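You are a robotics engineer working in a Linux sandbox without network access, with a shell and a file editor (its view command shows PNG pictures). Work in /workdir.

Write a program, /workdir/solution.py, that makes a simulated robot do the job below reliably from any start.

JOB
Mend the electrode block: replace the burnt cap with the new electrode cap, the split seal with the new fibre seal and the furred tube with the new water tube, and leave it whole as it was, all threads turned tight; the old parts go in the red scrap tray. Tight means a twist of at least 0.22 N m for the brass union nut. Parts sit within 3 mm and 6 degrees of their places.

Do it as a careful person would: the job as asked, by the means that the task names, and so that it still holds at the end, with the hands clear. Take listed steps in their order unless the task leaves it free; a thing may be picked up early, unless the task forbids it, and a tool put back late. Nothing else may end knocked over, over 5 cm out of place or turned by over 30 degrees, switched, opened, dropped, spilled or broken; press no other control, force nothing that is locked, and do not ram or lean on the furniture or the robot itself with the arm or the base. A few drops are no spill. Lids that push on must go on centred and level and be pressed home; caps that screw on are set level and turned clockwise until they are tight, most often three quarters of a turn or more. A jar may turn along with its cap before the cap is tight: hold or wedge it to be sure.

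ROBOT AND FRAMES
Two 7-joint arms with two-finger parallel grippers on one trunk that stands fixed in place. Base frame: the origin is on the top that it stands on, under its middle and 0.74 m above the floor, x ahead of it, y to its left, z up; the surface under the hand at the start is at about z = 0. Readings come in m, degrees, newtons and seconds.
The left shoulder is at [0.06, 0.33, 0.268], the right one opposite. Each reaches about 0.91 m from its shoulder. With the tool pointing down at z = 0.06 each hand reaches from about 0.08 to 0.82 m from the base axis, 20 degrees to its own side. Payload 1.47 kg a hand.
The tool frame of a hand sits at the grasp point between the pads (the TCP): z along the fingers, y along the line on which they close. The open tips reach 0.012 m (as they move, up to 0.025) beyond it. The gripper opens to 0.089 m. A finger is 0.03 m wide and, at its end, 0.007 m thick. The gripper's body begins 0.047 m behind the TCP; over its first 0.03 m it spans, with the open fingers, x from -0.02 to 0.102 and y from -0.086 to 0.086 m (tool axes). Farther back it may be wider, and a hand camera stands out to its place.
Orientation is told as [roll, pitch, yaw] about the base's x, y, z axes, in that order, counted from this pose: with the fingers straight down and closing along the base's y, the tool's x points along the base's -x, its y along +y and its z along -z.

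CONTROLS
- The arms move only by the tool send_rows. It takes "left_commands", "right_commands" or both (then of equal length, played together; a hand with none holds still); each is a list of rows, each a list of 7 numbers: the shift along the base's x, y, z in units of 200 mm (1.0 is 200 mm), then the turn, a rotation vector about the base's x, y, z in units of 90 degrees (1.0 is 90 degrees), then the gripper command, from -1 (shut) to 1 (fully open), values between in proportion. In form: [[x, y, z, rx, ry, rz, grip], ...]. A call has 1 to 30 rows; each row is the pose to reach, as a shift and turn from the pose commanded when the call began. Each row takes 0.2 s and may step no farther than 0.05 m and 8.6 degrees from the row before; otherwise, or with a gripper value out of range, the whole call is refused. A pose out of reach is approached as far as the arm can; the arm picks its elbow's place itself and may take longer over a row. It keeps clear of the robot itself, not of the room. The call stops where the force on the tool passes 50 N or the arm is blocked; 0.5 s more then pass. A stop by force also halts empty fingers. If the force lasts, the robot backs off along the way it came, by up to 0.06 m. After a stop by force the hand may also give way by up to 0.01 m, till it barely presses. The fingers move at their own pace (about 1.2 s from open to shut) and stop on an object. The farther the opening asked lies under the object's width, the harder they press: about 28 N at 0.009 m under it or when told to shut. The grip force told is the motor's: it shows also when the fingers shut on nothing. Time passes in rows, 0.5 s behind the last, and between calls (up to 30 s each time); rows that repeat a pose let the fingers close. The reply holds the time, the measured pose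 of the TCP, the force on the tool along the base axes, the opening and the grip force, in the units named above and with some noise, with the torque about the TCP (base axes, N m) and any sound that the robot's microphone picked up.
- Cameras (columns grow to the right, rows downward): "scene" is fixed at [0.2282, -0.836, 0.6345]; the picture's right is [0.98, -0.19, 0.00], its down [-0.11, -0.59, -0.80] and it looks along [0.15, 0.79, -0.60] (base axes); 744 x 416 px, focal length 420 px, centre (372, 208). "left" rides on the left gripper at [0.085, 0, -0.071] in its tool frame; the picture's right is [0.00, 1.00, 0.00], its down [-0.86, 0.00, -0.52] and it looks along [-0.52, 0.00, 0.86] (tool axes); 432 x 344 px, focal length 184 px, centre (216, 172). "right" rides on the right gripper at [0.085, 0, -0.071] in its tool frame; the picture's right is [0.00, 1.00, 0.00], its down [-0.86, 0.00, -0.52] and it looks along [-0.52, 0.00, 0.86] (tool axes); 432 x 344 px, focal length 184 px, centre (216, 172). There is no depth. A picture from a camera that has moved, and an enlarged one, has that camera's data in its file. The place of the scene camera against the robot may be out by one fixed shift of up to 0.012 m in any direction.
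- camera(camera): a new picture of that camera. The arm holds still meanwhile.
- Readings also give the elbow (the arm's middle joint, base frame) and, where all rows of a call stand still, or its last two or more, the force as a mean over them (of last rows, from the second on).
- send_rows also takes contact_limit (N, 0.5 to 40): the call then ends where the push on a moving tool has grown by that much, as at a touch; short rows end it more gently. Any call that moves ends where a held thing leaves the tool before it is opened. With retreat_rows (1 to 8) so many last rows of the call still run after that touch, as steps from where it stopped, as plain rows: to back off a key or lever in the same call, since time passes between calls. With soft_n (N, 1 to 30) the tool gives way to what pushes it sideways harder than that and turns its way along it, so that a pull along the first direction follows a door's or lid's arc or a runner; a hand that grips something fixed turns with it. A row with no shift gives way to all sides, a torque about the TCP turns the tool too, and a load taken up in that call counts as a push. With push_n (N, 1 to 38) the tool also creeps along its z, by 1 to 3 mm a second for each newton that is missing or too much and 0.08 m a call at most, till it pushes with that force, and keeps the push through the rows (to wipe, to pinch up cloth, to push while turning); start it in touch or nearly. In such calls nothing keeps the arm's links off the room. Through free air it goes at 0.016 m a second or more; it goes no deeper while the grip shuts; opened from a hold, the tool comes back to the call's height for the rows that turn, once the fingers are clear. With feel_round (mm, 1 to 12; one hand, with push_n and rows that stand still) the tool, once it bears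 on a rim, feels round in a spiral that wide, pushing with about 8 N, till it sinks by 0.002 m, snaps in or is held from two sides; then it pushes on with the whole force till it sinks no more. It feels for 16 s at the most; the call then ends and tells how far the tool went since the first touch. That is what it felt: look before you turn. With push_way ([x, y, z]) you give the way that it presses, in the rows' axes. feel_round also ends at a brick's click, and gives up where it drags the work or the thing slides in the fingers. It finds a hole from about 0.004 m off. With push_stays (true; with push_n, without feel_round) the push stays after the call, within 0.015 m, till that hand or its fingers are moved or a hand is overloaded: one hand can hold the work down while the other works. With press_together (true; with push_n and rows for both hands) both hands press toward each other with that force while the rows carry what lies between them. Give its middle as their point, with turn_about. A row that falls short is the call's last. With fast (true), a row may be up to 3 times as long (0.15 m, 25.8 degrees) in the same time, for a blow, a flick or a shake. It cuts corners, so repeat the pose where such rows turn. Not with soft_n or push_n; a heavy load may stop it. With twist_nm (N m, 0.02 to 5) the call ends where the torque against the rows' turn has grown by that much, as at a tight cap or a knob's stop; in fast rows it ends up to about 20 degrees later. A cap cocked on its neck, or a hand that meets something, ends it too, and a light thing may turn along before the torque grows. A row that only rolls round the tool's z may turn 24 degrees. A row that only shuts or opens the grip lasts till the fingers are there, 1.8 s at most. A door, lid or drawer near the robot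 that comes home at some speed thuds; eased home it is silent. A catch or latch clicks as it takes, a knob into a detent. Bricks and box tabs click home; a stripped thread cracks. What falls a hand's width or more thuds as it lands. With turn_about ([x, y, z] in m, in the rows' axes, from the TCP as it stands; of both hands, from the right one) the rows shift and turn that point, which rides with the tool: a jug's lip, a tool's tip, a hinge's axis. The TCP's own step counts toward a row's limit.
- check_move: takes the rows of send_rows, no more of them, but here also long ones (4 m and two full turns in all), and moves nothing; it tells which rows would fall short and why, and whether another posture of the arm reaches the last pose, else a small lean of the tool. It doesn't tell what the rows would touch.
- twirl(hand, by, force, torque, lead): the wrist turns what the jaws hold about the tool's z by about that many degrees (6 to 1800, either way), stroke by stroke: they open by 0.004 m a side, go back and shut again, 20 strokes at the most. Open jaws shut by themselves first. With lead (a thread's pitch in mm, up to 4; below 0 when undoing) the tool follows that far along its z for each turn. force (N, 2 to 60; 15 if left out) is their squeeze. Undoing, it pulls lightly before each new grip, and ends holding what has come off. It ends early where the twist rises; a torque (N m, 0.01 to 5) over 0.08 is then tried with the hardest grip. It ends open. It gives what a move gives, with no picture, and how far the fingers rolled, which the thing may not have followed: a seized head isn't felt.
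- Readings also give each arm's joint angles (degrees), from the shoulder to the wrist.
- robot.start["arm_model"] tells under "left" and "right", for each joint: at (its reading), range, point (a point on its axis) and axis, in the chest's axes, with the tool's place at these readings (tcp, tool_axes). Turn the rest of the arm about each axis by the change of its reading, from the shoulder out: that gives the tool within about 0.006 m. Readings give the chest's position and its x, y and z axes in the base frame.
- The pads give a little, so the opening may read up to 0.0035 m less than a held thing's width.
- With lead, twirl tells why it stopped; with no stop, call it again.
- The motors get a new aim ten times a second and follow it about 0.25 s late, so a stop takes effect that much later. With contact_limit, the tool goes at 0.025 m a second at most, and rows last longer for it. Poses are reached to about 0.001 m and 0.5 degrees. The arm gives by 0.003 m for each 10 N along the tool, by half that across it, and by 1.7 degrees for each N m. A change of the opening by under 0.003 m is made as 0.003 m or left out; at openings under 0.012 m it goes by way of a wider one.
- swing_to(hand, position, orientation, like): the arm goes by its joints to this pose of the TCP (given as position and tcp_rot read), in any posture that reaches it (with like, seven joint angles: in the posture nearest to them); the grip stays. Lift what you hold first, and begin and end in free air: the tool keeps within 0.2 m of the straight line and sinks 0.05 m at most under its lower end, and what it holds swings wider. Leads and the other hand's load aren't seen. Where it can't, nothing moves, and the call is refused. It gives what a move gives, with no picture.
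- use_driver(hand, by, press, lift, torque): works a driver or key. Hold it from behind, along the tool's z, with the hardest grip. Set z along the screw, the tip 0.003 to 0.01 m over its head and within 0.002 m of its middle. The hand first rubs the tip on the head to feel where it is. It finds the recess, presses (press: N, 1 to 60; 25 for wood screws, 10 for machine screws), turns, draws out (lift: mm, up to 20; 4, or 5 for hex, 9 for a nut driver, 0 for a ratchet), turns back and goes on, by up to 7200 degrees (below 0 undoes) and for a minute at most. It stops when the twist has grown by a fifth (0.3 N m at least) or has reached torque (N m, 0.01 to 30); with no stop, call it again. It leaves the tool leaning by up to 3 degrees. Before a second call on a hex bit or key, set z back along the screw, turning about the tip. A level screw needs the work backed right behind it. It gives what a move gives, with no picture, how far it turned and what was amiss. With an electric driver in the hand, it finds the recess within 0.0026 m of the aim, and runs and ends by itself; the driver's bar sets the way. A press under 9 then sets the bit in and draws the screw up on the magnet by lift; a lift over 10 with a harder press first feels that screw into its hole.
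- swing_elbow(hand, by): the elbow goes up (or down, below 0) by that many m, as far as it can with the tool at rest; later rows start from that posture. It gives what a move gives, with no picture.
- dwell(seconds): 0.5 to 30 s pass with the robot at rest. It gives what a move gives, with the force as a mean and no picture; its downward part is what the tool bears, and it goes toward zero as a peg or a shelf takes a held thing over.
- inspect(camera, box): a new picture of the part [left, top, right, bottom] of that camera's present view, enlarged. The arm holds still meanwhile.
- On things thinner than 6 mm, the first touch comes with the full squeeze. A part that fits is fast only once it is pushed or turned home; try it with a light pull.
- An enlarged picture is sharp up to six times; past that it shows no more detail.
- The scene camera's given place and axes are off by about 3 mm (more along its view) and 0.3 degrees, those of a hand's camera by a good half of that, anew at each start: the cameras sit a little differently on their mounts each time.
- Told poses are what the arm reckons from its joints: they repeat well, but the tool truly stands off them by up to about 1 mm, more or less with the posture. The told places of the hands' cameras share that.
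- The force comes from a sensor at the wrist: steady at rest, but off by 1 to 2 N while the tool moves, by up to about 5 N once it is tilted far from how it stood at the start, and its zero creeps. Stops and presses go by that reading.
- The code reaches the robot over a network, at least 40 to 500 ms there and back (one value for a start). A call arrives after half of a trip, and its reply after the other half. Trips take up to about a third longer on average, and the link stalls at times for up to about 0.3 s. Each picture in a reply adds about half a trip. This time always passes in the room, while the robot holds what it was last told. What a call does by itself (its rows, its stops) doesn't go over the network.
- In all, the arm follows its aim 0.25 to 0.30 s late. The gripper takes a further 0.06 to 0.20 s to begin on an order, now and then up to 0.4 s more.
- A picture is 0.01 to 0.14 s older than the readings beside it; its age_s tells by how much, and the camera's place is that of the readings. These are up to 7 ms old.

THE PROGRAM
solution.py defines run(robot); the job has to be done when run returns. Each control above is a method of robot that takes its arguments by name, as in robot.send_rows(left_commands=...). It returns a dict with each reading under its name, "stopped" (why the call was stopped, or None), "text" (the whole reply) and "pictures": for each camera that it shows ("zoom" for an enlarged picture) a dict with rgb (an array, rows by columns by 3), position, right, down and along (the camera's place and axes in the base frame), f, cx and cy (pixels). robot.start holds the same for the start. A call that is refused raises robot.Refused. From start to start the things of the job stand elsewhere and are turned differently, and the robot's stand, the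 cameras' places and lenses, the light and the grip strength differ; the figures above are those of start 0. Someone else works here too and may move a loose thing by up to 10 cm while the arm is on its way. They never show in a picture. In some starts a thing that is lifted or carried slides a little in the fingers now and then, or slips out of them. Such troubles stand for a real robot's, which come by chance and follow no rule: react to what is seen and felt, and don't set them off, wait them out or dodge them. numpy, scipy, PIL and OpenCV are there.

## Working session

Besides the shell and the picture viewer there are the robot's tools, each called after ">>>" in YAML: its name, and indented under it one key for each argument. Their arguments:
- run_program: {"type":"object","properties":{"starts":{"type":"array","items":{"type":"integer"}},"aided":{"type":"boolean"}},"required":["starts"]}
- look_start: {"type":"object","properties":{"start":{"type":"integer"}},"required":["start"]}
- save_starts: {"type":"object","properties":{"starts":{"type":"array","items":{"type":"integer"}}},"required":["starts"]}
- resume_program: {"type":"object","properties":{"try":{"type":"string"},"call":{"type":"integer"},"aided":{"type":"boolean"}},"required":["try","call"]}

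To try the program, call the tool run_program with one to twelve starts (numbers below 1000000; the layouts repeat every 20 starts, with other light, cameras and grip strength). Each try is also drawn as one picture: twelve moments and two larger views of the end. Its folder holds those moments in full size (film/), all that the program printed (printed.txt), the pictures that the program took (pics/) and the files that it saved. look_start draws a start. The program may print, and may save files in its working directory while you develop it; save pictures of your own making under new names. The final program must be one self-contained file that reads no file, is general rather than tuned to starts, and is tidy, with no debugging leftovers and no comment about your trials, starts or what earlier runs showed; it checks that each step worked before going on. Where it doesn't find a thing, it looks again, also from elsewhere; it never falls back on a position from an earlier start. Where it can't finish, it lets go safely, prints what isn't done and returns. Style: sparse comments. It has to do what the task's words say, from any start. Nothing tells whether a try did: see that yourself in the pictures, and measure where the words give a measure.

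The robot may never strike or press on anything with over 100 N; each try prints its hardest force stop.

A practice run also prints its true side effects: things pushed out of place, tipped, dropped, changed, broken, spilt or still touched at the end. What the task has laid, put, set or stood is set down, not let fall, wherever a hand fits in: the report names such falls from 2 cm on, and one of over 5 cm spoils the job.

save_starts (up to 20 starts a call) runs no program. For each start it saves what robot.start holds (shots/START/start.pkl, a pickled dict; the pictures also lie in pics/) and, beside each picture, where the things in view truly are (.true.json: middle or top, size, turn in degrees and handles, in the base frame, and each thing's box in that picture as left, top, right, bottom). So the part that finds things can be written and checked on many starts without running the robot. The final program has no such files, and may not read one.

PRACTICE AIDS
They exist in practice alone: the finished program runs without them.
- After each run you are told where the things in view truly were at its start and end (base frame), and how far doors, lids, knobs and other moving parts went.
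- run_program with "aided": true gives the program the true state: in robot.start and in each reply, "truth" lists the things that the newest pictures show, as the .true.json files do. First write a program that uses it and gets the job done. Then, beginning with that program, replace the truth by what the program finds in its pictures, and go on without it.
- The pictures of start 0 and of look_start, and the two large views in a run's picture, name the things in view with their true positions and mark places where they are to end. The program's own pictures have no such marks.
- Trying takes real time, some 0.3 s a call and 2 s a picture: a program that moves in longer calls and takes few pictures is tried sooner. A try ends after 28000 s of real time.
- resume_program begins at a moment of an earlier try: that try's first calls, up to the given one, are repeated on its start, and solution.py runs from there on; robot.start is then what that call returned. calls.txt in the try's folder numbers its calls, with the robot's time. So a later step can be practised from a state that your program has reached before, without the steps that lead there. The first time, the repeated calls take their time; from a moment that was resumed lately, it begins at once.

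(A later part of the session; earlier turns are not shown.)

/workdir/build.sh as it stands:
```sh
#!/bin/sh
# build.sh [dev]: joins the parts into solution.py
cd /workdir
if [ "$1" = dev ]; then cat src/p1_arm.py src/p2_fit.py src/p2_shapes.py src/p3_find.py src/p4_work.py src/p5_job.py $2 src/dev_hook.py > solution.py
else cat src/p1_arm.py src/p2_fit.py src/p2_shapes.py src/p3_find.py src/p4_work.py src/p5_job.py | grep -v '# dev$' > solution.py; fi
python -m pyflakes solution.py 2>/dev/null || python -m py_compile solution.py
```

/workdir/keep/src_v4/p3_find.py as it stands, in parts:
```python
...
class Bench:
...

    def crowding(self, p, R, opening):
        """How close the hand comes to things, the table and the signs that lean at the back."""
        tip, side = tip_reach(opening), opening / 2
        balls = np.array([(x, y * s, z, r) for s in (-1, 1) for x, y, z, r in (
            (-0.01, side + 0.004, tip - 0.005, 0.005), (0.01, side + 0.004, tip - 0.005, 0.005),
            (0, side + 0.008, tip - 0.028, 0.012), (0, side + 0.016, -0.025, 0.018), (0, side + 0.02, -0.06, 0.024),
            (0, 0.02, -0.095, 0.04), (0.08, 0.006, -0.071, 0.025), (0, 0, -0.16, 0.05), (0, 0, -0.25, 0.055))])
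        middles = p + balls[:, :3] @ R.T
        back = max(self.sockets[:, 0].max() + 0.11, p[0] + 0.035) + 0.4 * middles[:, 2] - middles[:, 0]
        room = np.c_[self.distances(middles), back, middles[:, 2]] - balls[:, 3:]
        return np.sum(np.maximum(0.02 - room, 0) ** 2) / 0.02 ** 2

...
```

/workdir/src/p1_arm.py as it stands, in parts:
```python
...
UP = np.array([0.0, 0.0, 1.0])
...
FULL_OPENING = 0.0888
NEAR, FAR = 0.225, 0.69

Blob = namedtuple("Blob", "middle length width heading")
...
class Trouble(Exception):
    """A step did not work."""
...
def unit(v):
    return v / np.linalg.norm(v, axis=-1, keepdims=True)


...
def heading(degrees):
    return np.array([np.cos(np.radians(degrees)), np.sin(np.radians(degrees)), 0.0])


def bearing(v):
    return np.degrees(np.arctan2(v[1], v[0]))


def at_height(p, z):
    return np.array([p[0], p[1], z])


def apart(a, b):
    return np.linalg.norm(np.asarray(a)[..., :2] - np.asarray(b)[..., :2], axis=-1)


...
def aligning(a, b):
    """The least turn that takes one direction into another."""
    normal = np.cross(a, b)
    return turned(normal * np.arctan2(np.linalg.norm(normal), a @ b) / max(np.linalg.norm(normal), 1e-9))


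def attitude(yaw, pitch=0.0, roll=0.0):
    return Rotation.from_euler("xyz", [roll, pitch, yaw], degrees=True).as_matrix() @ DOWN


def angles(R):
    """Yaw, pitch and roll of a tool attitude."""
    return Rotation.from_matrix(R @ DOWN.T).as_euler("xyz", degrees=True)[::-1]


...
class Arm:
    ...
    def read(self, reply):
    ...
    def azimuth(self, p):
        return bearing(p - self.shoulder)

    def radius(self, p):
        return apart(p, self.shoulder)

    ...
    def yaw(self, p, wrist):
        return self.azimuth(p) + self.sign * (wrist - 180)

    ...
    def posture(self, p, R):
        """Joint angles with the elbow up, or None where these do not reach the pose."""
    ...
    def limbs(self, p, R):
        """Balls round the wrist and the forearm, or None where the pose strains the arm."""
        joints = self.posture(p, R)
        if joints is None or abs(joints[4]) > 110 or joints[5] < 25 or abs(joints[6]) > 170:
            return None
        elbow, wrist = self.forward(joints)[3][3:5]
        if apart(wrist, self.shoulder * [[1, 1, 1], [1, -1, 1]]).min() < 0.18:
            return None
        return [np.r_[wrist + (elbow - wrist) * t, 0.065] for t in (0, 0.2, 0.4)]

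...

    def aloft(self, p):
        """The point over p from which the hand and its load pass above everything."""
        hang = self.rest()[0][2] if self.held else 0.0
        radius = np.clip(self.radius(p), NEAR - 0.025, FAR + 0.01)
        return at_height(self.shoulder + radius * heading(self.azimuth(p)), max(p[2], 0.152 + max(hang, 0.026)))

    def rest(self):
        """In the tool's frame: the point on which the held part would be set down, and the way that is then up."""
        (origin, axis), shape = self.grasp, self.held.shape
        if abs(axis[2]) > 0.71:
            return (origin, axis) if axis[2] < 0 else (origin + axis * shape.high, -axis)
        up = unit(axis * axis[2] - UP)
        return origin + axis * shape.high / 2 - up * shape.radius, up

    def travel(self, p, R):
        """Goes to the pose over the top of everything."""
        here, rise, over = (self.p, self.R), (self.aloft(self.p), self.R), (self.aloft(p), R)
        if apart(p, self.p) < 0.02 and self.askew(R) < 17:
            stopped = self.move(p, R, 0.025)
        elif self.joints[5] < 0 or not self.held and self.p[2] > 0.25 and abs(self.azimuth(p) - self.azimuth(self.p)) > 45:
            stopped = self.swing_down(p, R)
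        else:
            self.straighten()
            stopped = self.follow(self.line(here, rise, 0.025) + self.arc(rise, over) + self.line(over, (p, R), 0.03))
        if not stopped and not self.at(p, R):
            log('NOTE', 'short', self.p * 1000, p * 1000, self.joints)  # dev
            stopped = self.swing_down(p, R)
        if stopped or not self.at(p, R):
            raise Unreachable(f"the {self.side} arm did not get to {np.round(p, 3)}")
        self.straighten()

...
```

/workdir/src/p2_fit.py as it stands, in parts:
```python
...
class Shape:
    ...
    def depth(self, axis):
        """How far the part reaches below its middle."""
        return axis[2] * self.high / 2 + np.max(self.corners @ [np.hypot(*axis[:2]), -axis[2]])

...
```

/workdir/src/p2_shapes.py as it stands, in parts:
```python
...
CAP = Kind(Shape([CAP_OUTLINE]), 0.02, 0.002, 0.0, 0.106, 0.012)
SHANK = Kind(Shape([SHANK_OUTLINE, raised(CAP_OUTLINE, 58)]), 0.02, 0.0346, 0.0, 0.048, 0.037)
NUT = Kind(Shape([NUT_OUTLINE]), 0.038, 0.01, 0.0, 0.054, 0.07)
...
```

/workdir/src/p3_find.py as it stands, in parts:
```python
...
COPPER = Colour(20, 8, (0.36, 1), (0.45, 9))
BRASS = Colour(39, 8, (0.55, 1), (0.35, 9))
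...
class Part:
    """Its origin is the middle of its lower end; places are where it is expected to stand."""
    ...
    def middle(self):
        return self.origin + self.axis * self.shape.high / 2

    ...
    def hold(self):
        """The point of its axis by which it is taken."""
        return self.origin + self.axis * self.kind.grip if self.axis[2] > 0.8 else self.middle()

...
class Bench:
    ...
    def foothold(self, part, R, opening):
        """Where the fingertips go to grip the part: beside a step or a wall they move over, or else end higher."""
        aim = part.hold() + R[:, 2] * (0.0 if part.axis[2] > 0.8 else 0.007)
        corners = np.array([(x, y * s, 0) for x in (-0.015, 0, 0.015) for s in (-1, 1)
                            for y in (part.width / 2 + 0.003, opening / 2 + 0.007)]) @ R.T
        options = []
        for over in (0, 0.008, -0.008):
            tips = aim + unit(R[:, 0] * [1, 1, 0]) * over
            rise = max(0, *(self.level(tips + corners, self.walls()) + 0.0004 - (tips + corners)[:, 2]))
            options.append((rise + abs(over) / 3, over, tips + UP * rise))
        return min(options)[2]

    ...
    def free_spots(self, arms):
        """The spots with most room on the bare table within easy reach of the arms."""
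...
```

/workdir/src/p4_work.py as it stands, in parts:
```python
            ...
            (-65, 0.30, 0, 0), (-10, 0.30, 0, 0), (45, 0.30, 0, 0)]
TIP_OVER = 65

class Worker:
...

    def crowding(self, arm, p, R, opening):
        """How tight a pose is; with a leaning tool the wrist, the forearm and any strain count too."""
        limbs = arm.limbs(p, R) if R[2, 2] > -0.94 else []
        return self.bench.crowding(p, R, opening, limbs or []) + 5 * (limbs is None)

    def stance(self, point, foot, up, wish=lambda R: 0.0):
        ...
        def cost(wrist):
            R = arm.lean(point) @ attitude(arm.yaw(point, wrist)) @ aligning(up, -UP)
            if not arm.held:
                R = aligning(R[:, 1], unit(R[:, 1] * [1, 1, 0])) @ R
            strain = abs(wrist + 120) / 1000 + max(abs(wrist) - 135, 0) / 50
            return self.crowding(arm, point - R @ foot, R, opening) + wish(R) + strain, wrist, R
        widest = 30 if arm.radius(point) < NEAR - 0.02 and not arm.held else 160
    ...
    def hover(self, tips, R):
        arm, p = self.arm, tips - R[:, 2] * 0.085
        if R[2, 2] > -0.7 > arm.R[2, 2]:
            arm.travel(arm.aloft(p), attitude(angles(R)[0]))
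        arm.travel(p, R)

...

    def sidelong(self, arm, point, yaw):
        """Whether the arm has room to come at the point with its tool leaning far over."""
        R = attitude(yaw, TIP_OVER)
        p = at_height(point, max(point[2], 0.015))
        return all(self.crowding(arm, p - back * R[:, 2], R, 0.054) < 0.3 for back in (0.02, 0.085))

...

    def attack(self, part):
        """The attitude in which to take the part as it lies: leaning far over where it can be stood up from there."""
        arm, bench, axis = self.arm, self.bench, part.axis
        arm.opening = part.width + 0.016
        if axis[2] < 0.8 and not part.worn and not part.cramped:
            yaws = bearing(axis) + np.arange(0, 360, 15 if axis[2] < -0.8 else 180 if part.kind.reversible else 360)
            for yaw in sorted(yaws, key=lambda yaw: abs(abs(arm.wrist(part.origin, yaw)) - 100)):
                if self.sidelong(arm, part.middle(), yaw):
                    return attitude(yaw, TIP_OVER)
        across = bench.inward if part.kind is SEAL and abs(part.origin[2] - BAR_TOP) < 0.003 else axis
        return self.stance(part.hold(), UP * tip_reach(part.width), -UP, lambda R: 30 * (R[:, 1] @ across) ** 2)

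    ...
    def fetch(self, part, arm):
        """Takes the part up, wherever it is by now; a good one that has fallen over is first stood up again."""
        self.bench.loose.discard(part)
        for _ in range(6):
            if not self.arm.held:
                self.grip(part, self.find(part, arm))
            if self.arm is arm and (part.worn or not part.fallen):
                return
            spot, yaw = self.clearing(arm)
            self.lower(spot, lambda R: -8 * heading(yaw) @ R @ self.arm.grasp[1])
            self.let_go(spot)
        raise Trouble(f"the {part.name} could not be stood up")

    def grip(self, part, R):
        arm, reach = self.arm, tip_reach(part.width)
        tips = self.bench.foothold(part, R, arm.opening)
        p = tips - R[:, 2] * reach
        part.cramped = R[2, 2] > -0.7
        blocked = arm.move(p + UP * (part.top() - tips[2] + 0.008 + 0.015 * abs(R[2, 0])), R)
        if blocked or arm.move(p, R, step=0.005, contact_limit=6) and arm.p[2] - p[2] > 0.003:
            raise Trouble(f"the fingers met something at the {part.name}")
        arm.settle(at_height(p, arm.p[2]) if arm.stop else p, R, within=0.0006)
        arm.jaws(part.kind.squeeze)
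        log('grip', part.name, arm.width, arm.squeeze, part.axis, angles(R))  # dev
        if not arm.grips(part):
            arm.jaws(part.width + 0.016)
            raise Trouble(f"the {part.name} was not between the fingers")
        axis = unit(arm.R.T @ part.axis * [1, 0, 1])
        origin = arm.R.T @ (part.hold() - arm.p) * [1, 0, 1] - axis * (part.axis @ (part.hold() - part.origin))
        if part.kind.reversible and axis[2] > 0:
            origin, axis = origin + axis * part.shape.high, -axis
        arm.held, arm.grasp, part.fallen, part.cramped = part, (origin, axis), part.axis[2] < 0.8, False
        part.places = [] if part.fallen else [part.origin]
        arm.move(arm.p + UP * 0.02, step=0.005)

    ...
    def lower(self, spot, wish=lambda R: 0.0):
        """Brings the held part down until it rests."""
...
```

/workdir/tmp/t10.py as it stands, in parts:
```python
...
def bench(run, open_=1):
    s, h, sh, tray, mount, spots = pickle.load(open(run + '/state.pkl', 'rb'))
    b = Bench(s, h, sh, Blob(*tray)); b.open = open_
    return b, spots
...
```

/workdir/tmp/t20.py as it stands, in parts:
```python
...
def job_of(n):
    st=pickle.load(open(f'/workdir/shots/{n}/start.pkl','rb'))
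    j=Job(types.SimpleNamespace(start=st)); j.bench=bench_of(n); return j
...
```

```bash
cd /workdir && cat > tmp/t21.py <<'E'
exec(open('/workdir/tmp/t20.py').read().split("if __name__")[0])
for n in (5,6,17):
  j=job_of(n); arm=j.left
  print(n, j.bench.sockets.mean(0), j.bench.holes.mean(0), j.bench.tray)
  sp=j.bench.free_spots({arm}); sp=sp[sp[:,1]<.3]
  for spot in sp[::len(sp)//12]:
    row=[]
    for w in (75,90,105,120,135,150):
        R=attitude(arm.yaw(spot,w),65); p=at_height(spot,.015)-.02*R[:,2]
        J=arm.posture(p,R)
        row.append(f"{j.crowding(arm,p,R,.054):5.1f}/{j.crowding(arm,p-.065*R[:,2],R,.054):5.1f} j7={0 if J is None else J[6]:4.0f}")
    print(spot, f"{arm.radius(spot):.2f}", ' | '.join(row))
E
python tmp/t21.py
```

```text
5 [ 0.4 -0.   0. ] [0.405 0.351 0.018] Blob(middle=array([ 0.288, -0.273,  0.004]), length=0.162, width=0.122, heading=-108.0)
[ 0.234 -0.12   0.   ] 0.48  21.2/ 22.5 j7= 154 |   5.0/  5.0 j7= 151 |   6.5/  5.0 j7= 150 |  11.8/  5.0 j7= 150 |  17.5/  6.5 j7= 152 |  15.2/  8.1 j7=   0
[ 0.21  -0.084  0.   ] 0.44  39.0/ 23.1 j7= 158 |  18.1/  9.3 j7= 155 |   5.0/  5.0 j7= 154 |   5.0/  5.0 j7= 155 |   5.6/  5.0 j7= 158 |   8.8/  5.4 j7= 162
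[ 0.162 -0.06   0.   ] 0.40  53.8/ 19.8 j7= 161 |  29.9/  8.4 j7= 158 |  12.4/  2.5 j7= 157 |   5.0/  5.0 j7= 158 |   5.0/  5.0 j7= 161 |   5.0/  5.0 j7= 166
[ 0.258 -0.048  0.   ] 0.43  22.7/ 37.7 j7= 159 |   7.7/ 12.9 j7= 156 |   5.0/  5.0 j7= 155 |   5.3/  5.1 j7= 156 |   8.2/  5.2 j7= 159 |   5.5/  5.1 j7= 164
[ 0.21  -0.024  0.   ] 0.38  67.2/ 39.7 j7= 163 |  33.9/ 24.1 j7= 160 |  11.3/  7.0 j7= 159 |   5.0/  5.0 j7= 160 |   5.0/  5.0 j7= 163 |   5.0/  5.0 j7= 167
[0.162 0.    0.   ] 0.35  68.7/ 35.4 j7= 166 |  65.9/ 28.4 j7= 163 |  37.2/ 17.1 j7= 162 |  15.0/  6.3 j7= 163 |   5.2/  5.0 j7= 165 |   5.0/  5.0 j7= 169
[0.258 0.012 0.   ] 0.37  33.4/ 53.2 j7= 163 |  10.8/ 25.0 j7= 161 |   1.1/  5.0 j7= 160 |   0.0/  5.0 j7= 161 |   0.0/  5.0 j7= 163 |   1.0/  0.0 j7= 167
[0.21  0.036 0.   ] 0.33  80.0/ 52.7 j7= 167 |  57.0/ 46.0 j7= 164 |  20.4/ 21.7 j7= 163 |   2.6/  5.0 j7= 164 |   0.0/  5.0 j7= 166 |   0.0/  5.0 j7= 170
[0.162 0.06  0.   ] 0.29  34.6/ 23.0 j7= 170 |  76.6/ 41.0 j7= 168 |  74.1/ 41.5 j7= 167 |  35.4/ 23.6 j7= 167 |   6.5/  5.8 j7= 169 |   5.0/  5.0 j7= 172
[0.258 0.072 0.   ] 0.33  37.7/ 68.5 j7= 167 |   8.3/ 30.7 j7= 165 |   0.4/  3.7 j7= 164 |   0.0/  5.0 j7= 164 |   0.0/  0.0 j7= 167 |   5.0/  0.0 j7= 170
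[0.21  0.096 0.   ] 0.28  39.5/ 42.5 j7= 171 |  69.2/ 70.8 j7= 168 |  20.4/ 31.4 j7= 167 |   1.7/  3.9 j7= 168 |   0.0/  0.0 j7= 169 |   5.0/  5.0 j7= 172
[0.21 0.12 0.  ] 0.26  30.2/ 31.9 j7= 172 |  63.1/ 77.7 j7= 170 |  16.9/ 33.7 j7= 169 |   0.6/  3.1 j7= 169 |   5.0/  0.0 j7= 170 |   5.0/  5.0 j7= 173
[0.282 0.144 0.   ] 0.29   7.7/ 35.9 j7= 170 |   0.0/  3.2 j7= 168 |   0.0/  0.0 j7= 167 |   0.2/  0.0 j7= 167 |   1.0/  0.0 j7= 169 |  30.6/ 30.8 j7= 172
6 [0.35 0.1  0.  ] [0.439 0.455 0.018] Blob(middle=array([ 0.243, -0.22 ,  0.004]), length=0.162, width=0.122, heading=-77.0)
[ 0.174 -0.084  0.   ] 0.43  44.0/ 12.0 j7= 159 |  23.6/  5.4 j7= 156 |  11.2/  1.0 j7= 155 |  13.2/  6.0 j7= 156 |  13.6/  9.4 j7= 159 |  13.2/  7.1 j7= 163
[ 0.222 -0.072  0.   ] 0.43  41.4/ 30.3 j7= 158 |  23.6/ 12.7 j7= 156 |  15.0/  7.2 j7= 155 |  17.5/  7.2 j7= 156 |  17.8/  7.2 j7= 158 |  17.9/  8.6 j7= 163
[ 0.174 -0.048  0.   ] 0.39  62.8/ 24.4 j7= 162 |  33.2/ 11.8 j7= 159 |  15.0/  4.2 j7= 158 |   7.2/  5.0 j7= 159 |  10.6/  6.2 j7= 162 |  13.4/  5.8 j7= 166
[ 0.21  -0.036  0.   ] 0.40  60.7/ 34.9 j7= 162 |  30.0/ 20.7 j7= 159 |   9.9/  5.1 j7= 158 |   9.2/  5.5 j7= 159 |  12.7/  5.6 j7= 162 |  13.9/  5.7 j7= 166
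[ 0.162 -0.012  0.   ] 0.36  71.1/ 33.5 j7= 165 |  58.9/ 23.4 j7= 162 |  31.2/ 12.6 j7= 161 |  11.2/  5.6 j7= 162 |   5.0/  5.0 j7= 164 |   6.3/  5.1 j7= 168
[0.198 0.    0.   ] 0.36  80.1/ 47.6 j7= 165 |  50.3/ 28.7 j7= 162 |  22.1/ 13.4 j7= 161 |   5.0/  5.0 j7= 162 |   6.0/  5.1 j7= 164 |   7.7/  5.2 j7= 168
[0.15  0.024 0.   ] 0.32  56.7/ 33.0 j7= 168 |  73.5/ 35.5 j7= 165 |  60.4/ 26.9 j7= 164 |  32.4/ 14.4 j7= 165 |   7.7/  6.0 j7= 167 |   5.2/  5.0 j7= 170
[0.186 0.036 0.   ] 0.32  74.2/ 44.6 j7= 168 |  76.8/ 44.2 j7= 165 |  40.1/ 27.1 j7= 164 |  10.5/  5.3 j7= 165 |   5.0/  5.0 j7= 167 |   5.9/  5.0 j7= 170
[0.222 0.048 0.   ] 0.33  73.3/ 60.2 j7= 167 |  46.8/ 47.5 j7= 165 |  12.8/ 18.6 j7= 164 |   0.8/  5.0 j7= 164 |   0.1/  5.0 j7= 167 |   5.6/  0.0 j7= 170
[0.174 0.072 0.   ] 0.28  30.2/ 22.5 j7= 171 |  84.8/ 52.9 j7= 168 |  67.4/ 45.9 j7= 167 |  24.0/ 20.0 j7= 167 |   2.3/  5.1 j7= 169 |   5.0/  5.0 j7= 172
[0.21  0.084 0.   ] 0.29  43.1/ 44.5 j7= 170 |  69.2/ 66.2 j7= 168 |  21.5/ 29.1 j7= 167 |   2.2/  3.9 j7= 167 |   0.0/  5.0 j7= 169 |   5.0/  5.0 j7= 172
[0.174 0.108 0.   ] 0.25  14.0/  7.8 j7= 173 |  44.5/ 47.6 j7= 170 |  74.8/ 66.0 j7= 169 |  24.8/ 26.9 j7= 170 |   5.0/  2.2 j7= 171 |   5.0/  5.0 j7= 173
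[0.21  0.132 0.   ] 0.25  26.1/ 27.9 j7= 173 |  36.2/ 77.2 j7= 170 |  14.3/ 31.8 j7= 169 |   0.2/  2.4 j7= 170 |   5.0/  0.0 j7= 171 |   5.0/  5.0 j7= 173
17 [0.4 0.1 0. ] [0.49  0.456 0.018] Blob(middle=array([ 0.226, -0.218,  0.004]), length=0.162, width=0.122, heading=-58.0)
[ 0.378 -0.24   0.   ] 0.65  13.0/  7.2 j7= 134 |  14.3/  6.8 j7= 126 |  14.5/  8.3 j7=   0 |  16.4/  5.3 j7=   0 |  10.7/  5.0 j7=   0 |   6.3/  5.0 j7=   0
[ 0.342 -0.144  0.   ] 0.55  14.7/  8.2 j7= 147 |  13.4/  7.7 j7= 143 |  14.0/  8.0 j7= 141 |  16.3/  7.8 j7=   0 |  17.4/  6.7 j7=   0 |  14.5/  6.4 j7=   0
[ 0.186 -0.072  0.   ] 0.42  48.9/ 16.7 j7= 159 |  24.6/  8.5 j7= 157 |  10.9/  2.2 j7= 156 |  14.0/  6.4 j7= 157 |  17.6/  7.1 j7= 159 |  19.6/  6.9 j7= 164
[ 0.258 -0.048  0.   ] 0.43  26.1/ 37.7 j7= 159 |  16.0/ 13.7 j7= 156 |  15.2/  9.2 j7= 155 |  13.9/  7.2 j7= 156 |  12.1/  6.1 j7= 159 |   8.5/  7.6 j7= 164
[ 0.234 -0.024  0.   ] 0.39  50.3/ 46.7 j7= 162 |  22.4/ 23.0 j7= 159 |   6.8/  5.1 j7= 158 |  13.7/  6.1 j7= 159 |  13.6/  6.8 j7= 162 |  13.5/  5.2 j7= 166
[0.21 0.   0.  ] 0.36  74.9/ 50.3 j7= 164 |  44.3/ 29.7 j7= 162 |  15.6/ 11.6 j7= 161 |   5.1/  5.0 j7= 162 |   8.0/  5.4 j7= 164 |  10.3/  5.5 j7= 168
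[0.186 0.024 0.   ] 0.33  78.8/ 47.0 j7= 167 |  70.7/ 38.3 j7= 164 |  34.6/ 23.3 j7= 163 |   9.1/  5.1 j7= 164 |   5.0/  5.0 j7= 166 |   5.8/  5.1 j7= 170
[0.162 0.048 0.   ] 0.30  47.7/ 26.3 j7= 169 |  78.8/ 40.0 j7= 167 |  67.5/ 36.9 j7= 166 |  31.4/ 18.8 j7= 166 |   5.7/  5.6 j7= 168 |   5.0/  5.0 j7= 171
[0.282 0.06  0.   ] 0.35  11.5/ 48.7 j7= 165 |   1.2/ 12.9 j7= 163 |   0.0/  0.3 j7= 162 |   1.0/  5.0 j7= 163 |   0.8/  0.0 j7= 165 |   1.6/  0.1 j7= 169
[0.258 0.084 0.   ] 0.32  35.9/ 69.9 j7= 168 |   7.3/ 29.9 j7= 166 |   0.2/  3.4 j7= 165 |   0.0/  0.0 j7= 165 |   0.2/  0.0 j7= 167 |   5.0/  0.0 j7= 171
[0.246 0.108 0.   ] 0.29  33.5/ 71.2 j7= 170 |  13.8/ 41.4 j7= 168 |   0.5/  6.3 j7= 166 |   0.0/  0.0 j7= 167 |   0.0/  0.0 j7= 169 |   5.0/  5.0 j7= 172
[0.234 0.144 0.   ] 0.25  30.3/ 59.6 j7= 173 |  15.1/ 52.6 j7= 170 |   0.3/  7.4 j7= 169 |   0.0/  0.0 j7= 169 |   5.0/  0.0 j7= 171 |   5.0/  5.0 j7= 173
[0.282 0.216 0.   ] 0.25   5.0/  4.8 j7= 173 |   5.0/  0.0 j7= 170 |   0.1/  0.0 j7= 169 |   0.8/  0.0 j7= 170 |  21.9/ 12.9 j7= 171 |  86.8/ 70.9 j7= 173
```

```bash
cd /workdir && ls shots/6/pics; ls runs/033_start37/*.pkl | head -12; cat tmp/show.py
```

```text
000_left.json
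000_left.png
000_left.true.json
000_right.json
000_right.png
000_right.true.json
000_scene.json
000_scene.png
000_scene.true.json
runs/033_start37/000_view_from.pkl
runs/033_start37/001_view_from.pkl
runs/033_start37/002_view_from.pkl
runs/033_start37/003_view_from.pkl
runs/033_start37/004_view_from.pkl
runs/033_start37/005_view_from.pkl
runs/033_start37/006_view_from.pkl
runs/033_start37/007_view_from.pkl
runs/033_start37/008_view_from.pkl
runs/033_start37/009_view_from.pkl
runs/033_start37/010_view_from.pkl
runs/033_start37/011_view_from.pkl
import sys,pickle,cv2,numpy as np
out,cols,w=sys.argv[1],int(sys.argv[2]),int(sys.argv[3])
ims=[]
for f in sys.argv[4:]:
    i=pickle.load(open(f,'rb'))['rgb'][...,::-1].copy(); i=cv2.resize(i,(w,int(w*344/432)),interpolation=cv2.INTER_AREA)
    cv2.putText(i,f.split('/')[-1][:-4],(3,12),0,0.4,(0,255,0),1); ims.append(i)
while len(ims)%cols: ims.append(np.zeros_like(ims[0]))
cv2.imwrite(out,np.vstack([np.hstack(ims[k:k+cols]) for k in range(0,len(ims),cols)]))
```

View /workdir/runs/033_start37/film.png

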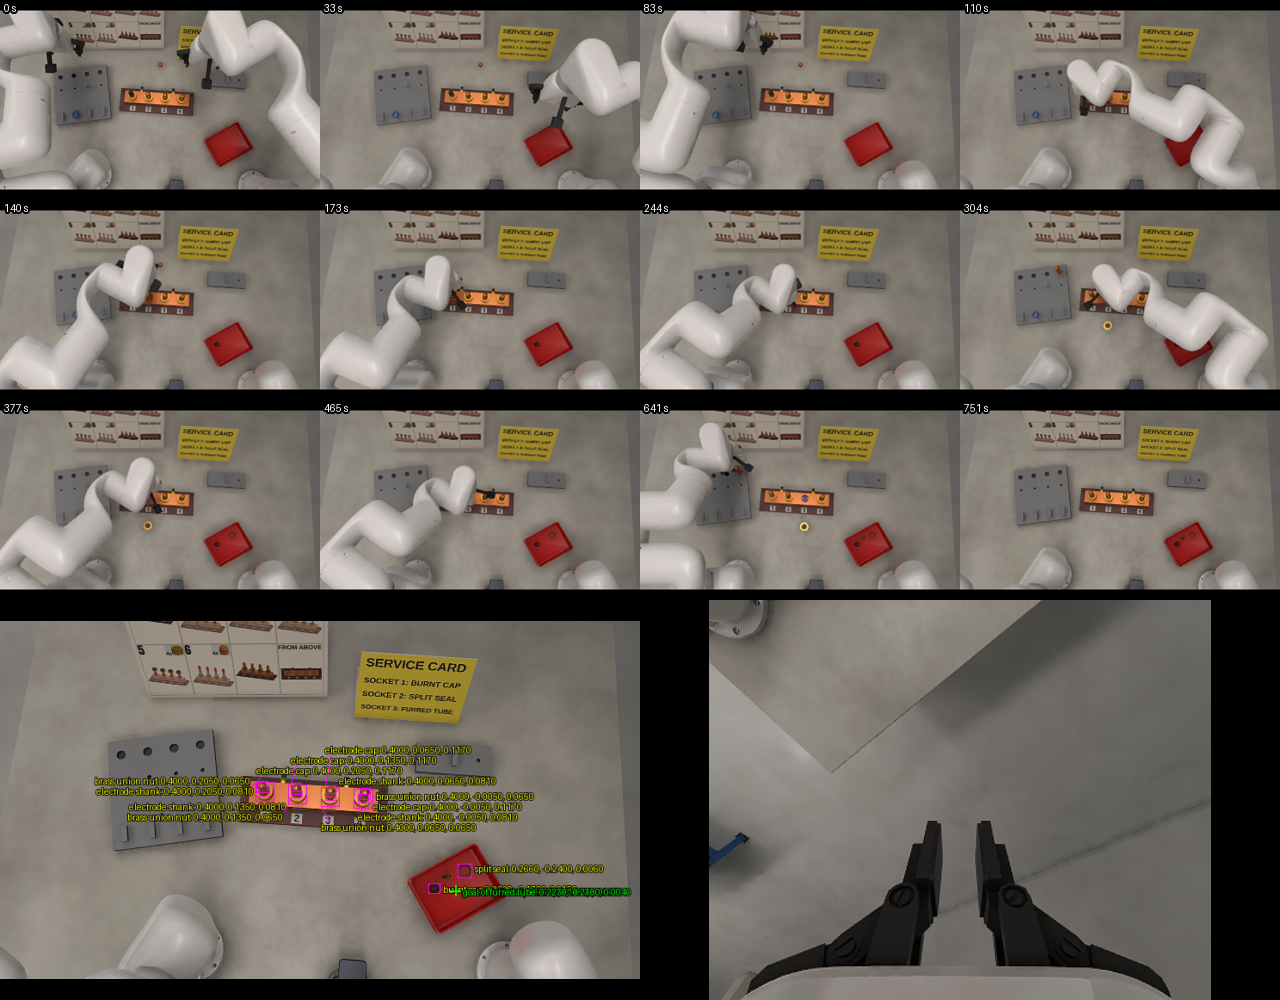

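```bash
cd /workdir && sed -i 's/\.min() < 0.18:/.min() < 0.16:/' src/p1_arm.py && cat > tmp/t22.py <<'E'
exec(open('/workdir/tmp/t20.py').read().split("if __name__")[0])
import sys
from multiprocessing import Pool
def one(a):
    global TIP_OVER
    n,TIP_OVER=a
    j=job_of(n); arm=j.left
    nut=Part('nut',NUT,BRASS); nut.origin=min(j.bench.free_spots([j.left]),key=lambda s:apart(s,j.bench.sockets[1])); j.bench.loose.add(nut)
    sp=j.bench.free_spots({arm}); sp=sp[sp[:,1]<.3][::7]
    ok=[(s,w) for s in sp for w in range(-150,151,15) if all(j.sidelong(arm,s,arm.yaw(s,w+o)) for o in (0,-12,12))]
    return f"{len(ok):3d}/{len(sp)*21} w{sorted(set(w for s,w in ok))}"
with Pool() as P:
    for lean in (45,50,55,60):
        print(lean)
        for n,r in enumerate(P.map(one,[(n,lean) for n in range(20)])): print('  ',n,r)
E
nproc; time python tmp/t22.py
```

```text
2
45
   0  35/231 w[-135, -120, -105, -90, -75, -60]
   1  96/609 w[-150, -135, -120, -105, -90, -75, -60, 75, 90, 105, 120, 135]
   2  74/546 w[-135, -120, -105, -90, -75, -60, 120, 135]
   3 104/546 w[-135, -120, -105, -90, -75, -60, 105, 120, 135, 150]
   4  25/189 w[-135, -120, -105, -90, -75, -60]
   5  85/546 w[-135, -120, -105, -90, -75, -60, 120, 135]
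   6   6/294 w[-135, -105, -90, -75, -60]
   7  80/441 w[-135, -120, -105, -90, -75, -60, 120, 135]
   8  76/462 w[-135, -120, -105, -90, -75, -60, 45, 60, 75, 90, 105, 120, 135]
   9  95/609 w[-135, -120, -105, -90, -75, -60, 90, 105, 120, 135]
   10 112/588 w[-135, -120, -105, -90, -75, -60, 75, 90, 105, 120, 135, 150]
   11  17/168 w[-135, -120, -105, -90, -75, -60]
   12  11/189 w[-135, -120, -105, -90, -75, -60]
   13  86/441 w[-135, -120, -105, -90, -75, -60, 105, 120, 135]
   14  81/504 w[-135, -120, -105, -90, -75, -60, 120, 135]
   15   3/63 w[-60]
   16  50/273 w[-135, -120, -105, -90, -75, -60, 135]
   17  83/630 w[-135, -120, -105, -90, -75, -60, -45, 45, 60, 75, 120, 135]
   18  54/252 w[-135, -120, -105, -90, -75, -60, 120, 135]
   19  88/525 w[-135, -120, -105, -90, -75, -60, 105, 120, 135]
50
   0  25/231 w[-105, -90, -75, -60]
   1  45/609 w[-135, -120, -105, -90, -75, -60, 90, 105, 120, 135]
   2  37/546 w[-135, -120, -105, -90, -75, -60, 120]
   3  43/546 w[-135, -120, -105, -90, -75, -60, 105, 120]
   4  14/189 w[-90, -75, -60]
   5  37/546 w[-135, -120, -105, -90, -75, -60, 120]
   6   1/294 w[-135]
   7  46/441 w[-135, -120, -105, -90, -75, -60, 120, 135]
   8  27/462 w[-90, -75, -60, 105, 120, 135]
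   9  50/609 w[-135, -120, -105, -90, -75, -60, 105, 120]
   10  56/588 w[-150, -135, -120, -105, -90, -75, -60, 75, 90, 105, 120, 135]
   11  13/168 w[-90, -75, -60]
   12   1/189 w[-75]
   13  51/441 w[-135, -120, -105, -90, -75, -60, 120, 135]
   14  30/504 w[-135, -120, -105, -90, -75, -60, 135]
   15   2/63 w[-60]
   16  39/273 w[-135, -120, -105, -90, -75, -60]
   17  34/630 w[-135, -120, -105, -90, -75, -60, 120, 135]
   18  45/252 w[-120, -105, -90, -75, -60, 120, 135]
   19  50/525 w[-135, -120, -105, -90, -75, -60, 120, 135]
55
   0  23/231 w[-105, -90, -75, -60]
   1   8/609 w[-135, -75, -60, 105]
   2  14/546 w[-90, -75, -60]
   3  17/546 w[-90, -75, -60, 105, 120]
   4  10/189 w[-90, -75, -60]
   5  12/546 w[-90, -75, -60, 120]
   6   0/294 w[]
   7  30/441 w[-90, -75, -60, 120, 135]
   8   7/462 w[-75, -60, 105, 120]
   9  19/609 w[-90, -75, -60, 105, 120]
   10  15/588 w[-135, -90, -75, -60, 90, 105]
   11   7/168 w[-75, -60]
   12   1/189 w[-75]
   13  34/441 w[-90, -75, -60, 120, 135]
   14   3/504 w[-60]
   15   1/63 w[-60]
   16  20/273 w[-90, -75, -60]
   17   8/630 w[-135, -60, 120, 135]
   18  29/252 w[-120, -105, -90, -75, -60, 120]
   19  28/525 w[-90, -75, -60, 120, 135]
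60
   0   7/231 w[-105, -90, -75]
   1   1/609 w[-135]
   2   1/546 w[-75]
   3   1/546 w[-90]
   4   0/189 w[]
   5   2/546 w[-90, 120]
   6   0/294 w[]
   7  13/441 w[-90, -75, -60, 135]
   8   0/462 w[]
   9   3/609 w[-90, 105, 120]
   10   0/588 w[]
   11   0/168 w[]
   12   0/189 w[]
   13  13/441 w[-90, -75, -60, 135]
   14   0/504 w[]
   15   0/63 w[]
   16  13/273 w[-90, -75, -60]
   17   3/630 w[120, 135]
   18   2/252 w[-90, -75]
   19   7/525 w[-90, -75, -60, 120]
real	1m42.894s
user	3m6.330s
sys	0m0.391s
```

```bash
cd /workdir && python - <<'E'
def sub(f, a, b, n=1):
    s=open(f).read(); assert s.count(a)==1, (f,a,s.count(a)); open(f,'w').write(s.replace(a,b))
def between(f,a,b,new):
    s=open(f).read(); i=s.index(a); k=s.index(b,i); open(f,'w').write(s[:i]+new+s[k:])
A,F,W,J='src/p1_arm.py','src/p3_find.py','src/p4_work.py','src/p5_job.py'
sub(A,"NEAR, FAR = 0.225, 0.69\n","CAMERA_CORNER = np.array([0.102, 0.0, -0.047])\nNEAR, FAR = 0.225, 0.69\n")
between(A,"    def aloft(self, p):","    def travel(",'''    def aloft(self, p):
        """The point over p from which the hand and its load pass above everything."""
        hang = max(self.rest()[0][2] if self.held else 0.0, -self.R[2] @ CAMERA_CORNER, 0.026)
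        radius = np.clip(self.radius(p), NEAR - 0.025, FAR + 0.01)
        return at_height(self.shoulder + radius * heading(self.azimuth(p)), max(p[2], 0.152 + hang))

    def rest(self):
        """In the tool's frame: the point under the held part as it is to be set down, and the way that is then up.

        Where the camera would meet the table first, the part is left tilted a little and rights itself.
        """
        (origin, axis), shape = self.grasp, self.held.shape
        up = axis if axis[2] < -0.5 else -axis if axis[2] > 0.9 else unit(axis * axis[2] - UP)
        while True:
            foot = origin + axis * shape.high / 2 - up * shape.depth(aligning(up, UP) @ axis)
            if (CAMERA_CORNER - foot) @ up > 0.006:
                return foot, up
            up = unit(up - 0.03 * UP)

''')
sub(F,'''        aim = part.hold() + R[:, 2] * (0.0 if part.axis[2] > 0.8 else 0.007)
''','''        aim = part.hold()
        if part.axis[2] < 0.8:
            aim = aim + R[:, 2] * ([-0.005, -0.005, 0.007] if part.shape.high > 0.04 else 0.007)
''')
sub(W,"TIP_OVER = 65","TIP_OVER = 45")
between(W,"    def sidelong(","    def attack(",'''    def sidelong(self, point, yaw, within):
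        """Whether there is room to come at the point with the tool leaning far over."""
        R = attitude(yaw, TIP_OVER)
        p = at_height(point, max(point[2], 0.012))
        return all(self.crowding(p - back * R[:, 2], R, 0.054) < within for back in (0.02, 0.085))

    def clearing(self, taker):
        """A new spot and an attitude in which to set the held part down, such that the taker can go on with it."""
        arm = self.arm
        foot, up = arm.rest()
        spots = sorted(self.bench.free_spots({arm, taker})[::3], key=lambda spot: abs(apart(spot, arm.p) - 0.08))
        for within, spot, wrist in product((0.02, 0.3), spots, range(-135, 136, 15)):
            R = attitude(arm.yaw(spot, wrist)) @ aligning(up, -UP)
            axis = R @ arm.grasp[1]
            if self.crowding(spot - R @ foot, R, 0.05) < within and (
                    abs(axis[2]) > 0.8 or taker is not arm or all(self.sidelong(spot, bearing(axis) + off, within) for off in (0, -12, 12))):
                return spot, R
        raise Trouble("there is no room to stand a part up")

''')
sub(W,"self.sidelong(arm, part.middle(), yaw)","self.sidelong(part.middle(), yaw, 0.5)")
sub(W,"def crowding(self, arm, p, R, opening):","def crowding(self, p, R, opening):")
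sub(W,"limbs = arm.limbs(p, R) if","limbs = self.arm.limbs(p, R) if")
sub(W,"self.crowding(arm, point - R @ foot","self.crowding(point - R @ foot")
sub(W,'''            spot, yaw = self.clearing(arm)
            self.lower(spot, lambda R: -8 * heading(yaw) @ R @ self.arm.grasp[1])
''','''            spot, way = self.clearing(arm)
            self.lower(spot, lambda R: 100 * np.sum((R - way) ** 2))
''')
sub(W,"if R[2, 2] > -0.7 > arm.R[2, 2]:","if R[2, 2] > -0.8 > arm.R[2, 2]:")
sub(W,"part.cramped = R[2, 2] > -0.7","part.cramped = R[2, 2] > -0.8")
E
cat > tmp/t22.py <<'E'
exec(open('/workdir/tmp/t20.py').read().split("if __name__")[0])
import sys
from multiprocessing import Pool
def one(n):
    j=job_of(n); arm=j.arm=j.left; out=[]
    nut=Part('nut',NUT,BRASS); nut.origin=min(j.bench.free_spots([j.left]),key=lambda s:apart(s,j.bench.sockets[1])); j.bench.loose.add(nut)
    arm.p=j.bench.sockets[1]+[-.08,0,0]
    for kind,axis in ((SHANK,[1,0,0]),(SHANK,[-.766,0,-.643]),(CAP,[-.82,0,-.57]),(NUT,[.707,0,.707])):
        part=Part('x',kind,COPPER); axis=np.array(axis,float); arm.held=part; arm.grasp=(UP*.02-axis*kind.shape.high/2-axis*.008*(kind is SHANK and axis[2]<0),axis)
        t=time.time()
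        try:
            spot,R=j.clearing(arm); foot,up=arm.rest()
            out.append(f"{spot[:2]} w{arm.wrist(spot,angles(R)[0]):.0f} p{angles(R)[1]:.0f} c{j.crowding(spot-R@foot,R,.05):.2f} {time.time()-t:.1f}s"); arm.p=spot
        except Trouble: out.append('NONE')
    return ' | '.join(out)
with Pool() as P:
    for n,r in enumerate(P.map(one,range(20))): print('  ',n,r)
E
./build.sh dev; time python tmp/t22.py
```

```text
   0 [0.21  0.036] w120 p0 c0.00 0.2s | [0.162 0.108] w-120 p-50 c0.00 0.0s | [0.222 0.06 ] w-135 p-36 c0.00 0.0s | [0.162 0.108] w60 p45 c0.00 0.2s
   1 [0.258 0.156] w105 p0 c0.00 0.1s | [0.198 0.108] w-45 p-50 c0.00 0.0s | [0.162 0.036] w-30 p-36 c0.00 0.0s | [0.162 0.108] w60 p45 c0.00 0.7s
   2 [ 0.258 -0.036] w-45 p0 c0.00 0.1s | [ 0.186 -0.072] w0 p-50 c0.00 0.1s | [ 0.258 -0.108] w-135 p-36 c0.00 0.0s | [ 0.258 -0.036] w-45 p45 c0.00 0.3s
   3 [ 0.27  -0.048] w-45 p0 c0.00 0.0s | [ 0.198 -0.084] w45 p-50 c0.00 0.1s | [ 0.162 -0.012] w-15 p-36 c0.00 0.0s | [0.15  0.072] w60 p45 c0.01 0.4s
   4 [0.222 0.084] w-45 p0 c0.00 0.2s | [0.15  0.048] w-135 p-50 c0.00 0.0s | [0.222 0.084] w-135 p-36 c0.00 0.0s | [0.21  0.096] w120 p45 c0.00 1.0s
   5 [ 0.258 -0.036] w-45 p0 c0.00 0.1s | [ 0.186 -0.072] w45 p-50 c0.00 0.1s | [ 0.258 -0.108] w-135 p-36 c0.00 0.0s | [ 0.258 -0.036] w-45 p45 c0.00 0.3s
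   6 [0.162 0.072] w120 p0 c0.00 0.5s | [0.222 0.024] w-45 p-50 c0.00 0.0s | [ 0.186 -0.048] w135 p-36 c0.00 0.1s | [0.15 0.06] w45 p45 c0.03 3.3s
   7 [0.246 0.012] w120 p0 c0.00 0.3s | [ 0.174 -0.024] w-30 p-50 c0.00 0.0s | [0.246 0.012] w-135 p-36 c0.00 0.0s | [0.234 0.084] w-45 p45 c0.00 0.8s
   8 [0.258 0.156] w105 p0 c0.00 0.1s | [0.198 0.108] w-45 p-50 c0.00 0.0s | [0.162 0.036] w30 p-36 c0.00 0.0s | [0.162 0.108] w60 p45 c0.00 0.7s
   9 [ 0.258 -0.036] w-45 p0 c0.00 0.1s | [ 0.222 -0.108] w-15 p-50 c0.00 0.0s | [ 0.15  -0.072] w-15 p-36 c0.00 0.0s | [0.186 0.036] w45 p45 c0.00 1.9s
   10 [0.258 0.012] w-45 p0 c0.00 0.0s | [ 0.222 -0.06 ] w-30 p-50 c0.00 0.0s | [ 0.15  -0.024] w-15 p-36 c0.00 0.0s | [0.174 0.048] w45 p45 c0.00 0.5s
   11 [0.21  0.084] w105 p0 c0.00 0.4s | [0.162 0.036] w-15 p-50 c0.00 0.0s | [0.198 0.108] w-135 p-36 c0.00 0.0s | [0.21  0.084] w120 p45 c0.00 0.8s
   12 [0.186 0.108] w105 p0 c0.00 0.3s | [0.15 0.06] w-135 p-50 c0.00 0.0s | [0.198 0.12 ] w-120 p-36 c0.00 0.0s | [0.246 0.504] w60 p45 c0.00 1.7s
   13 [0.246 0.012] w120 p0 c0.00 0.4s | [ 0.174 -0.024] w-30 p-50 c0.00 0.0s | [0.246 0.012] w-135 p-36 c0.00 0.0s | [0.234 0.084] w-45 p45 c0.00 0.8s
   14 [0.258 0.012] w-45 p0 c0.00 0.1s | [ 0.186 -0.024] w30 p-50 c0.00 0.1s | [ 0.258 -0.06 ] w-135 p-36 c0.00 0.0s | [0.258 0.012] w-45 p45 c0.00 0.7s
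   15 [0.33 0.3 ] w60 p0 c0.00 0.6s | [0.306 0.372] w-45 p-50 c0.00 0.0s | [0.378 0.336] w-60 p-36 c0.00 0.0s | [0.306 0.372] w-105 p45 c0.00 0.0s
   16 [ 0.246 -0.096] w120 p0 c0.00 0.1s | [ 0.186 -0.048] w-15 p-50 c0.00 0.0s | [ 0.258 -0.084] w-135 p-36 c0.00 0.0s | [ 0.258 -0.024] w-45 p45 c0.00 0.9s
   17 [0.258 0.06 ] w-45 p0 c0.00 0.1s | [ 0.222 -0.012] w15 p-50 c0.00 0.0s | [ 0.15  -0.048] w75 p-36 c0.00 0.0s | [0.186 0.048] w45 p45 c0.00 1.5s
   18 [0.27  0.096] w-45 p0 c0.00 0.1s | [0.21  0.048] w-135 p-50 c0.00 0.0s | [0.27  0.096] w-135 p-36 c0.00 0.0s | [0.198 0.12 ] w60 p45 c0.00 0.3s
   19 [0.246 0.06 ] w105 p0 c0.00 0.4s | [0.174 0.024] w-30 p-50 c0.00 0.0s | [ 0.21  -0.048] w-45 p-36 c0.00 0.0s | [0.174 0.036] w45 p45 c0.00 0.8s
real	0m12.759s
user	0m24.145s
sys	0m0.136s
```

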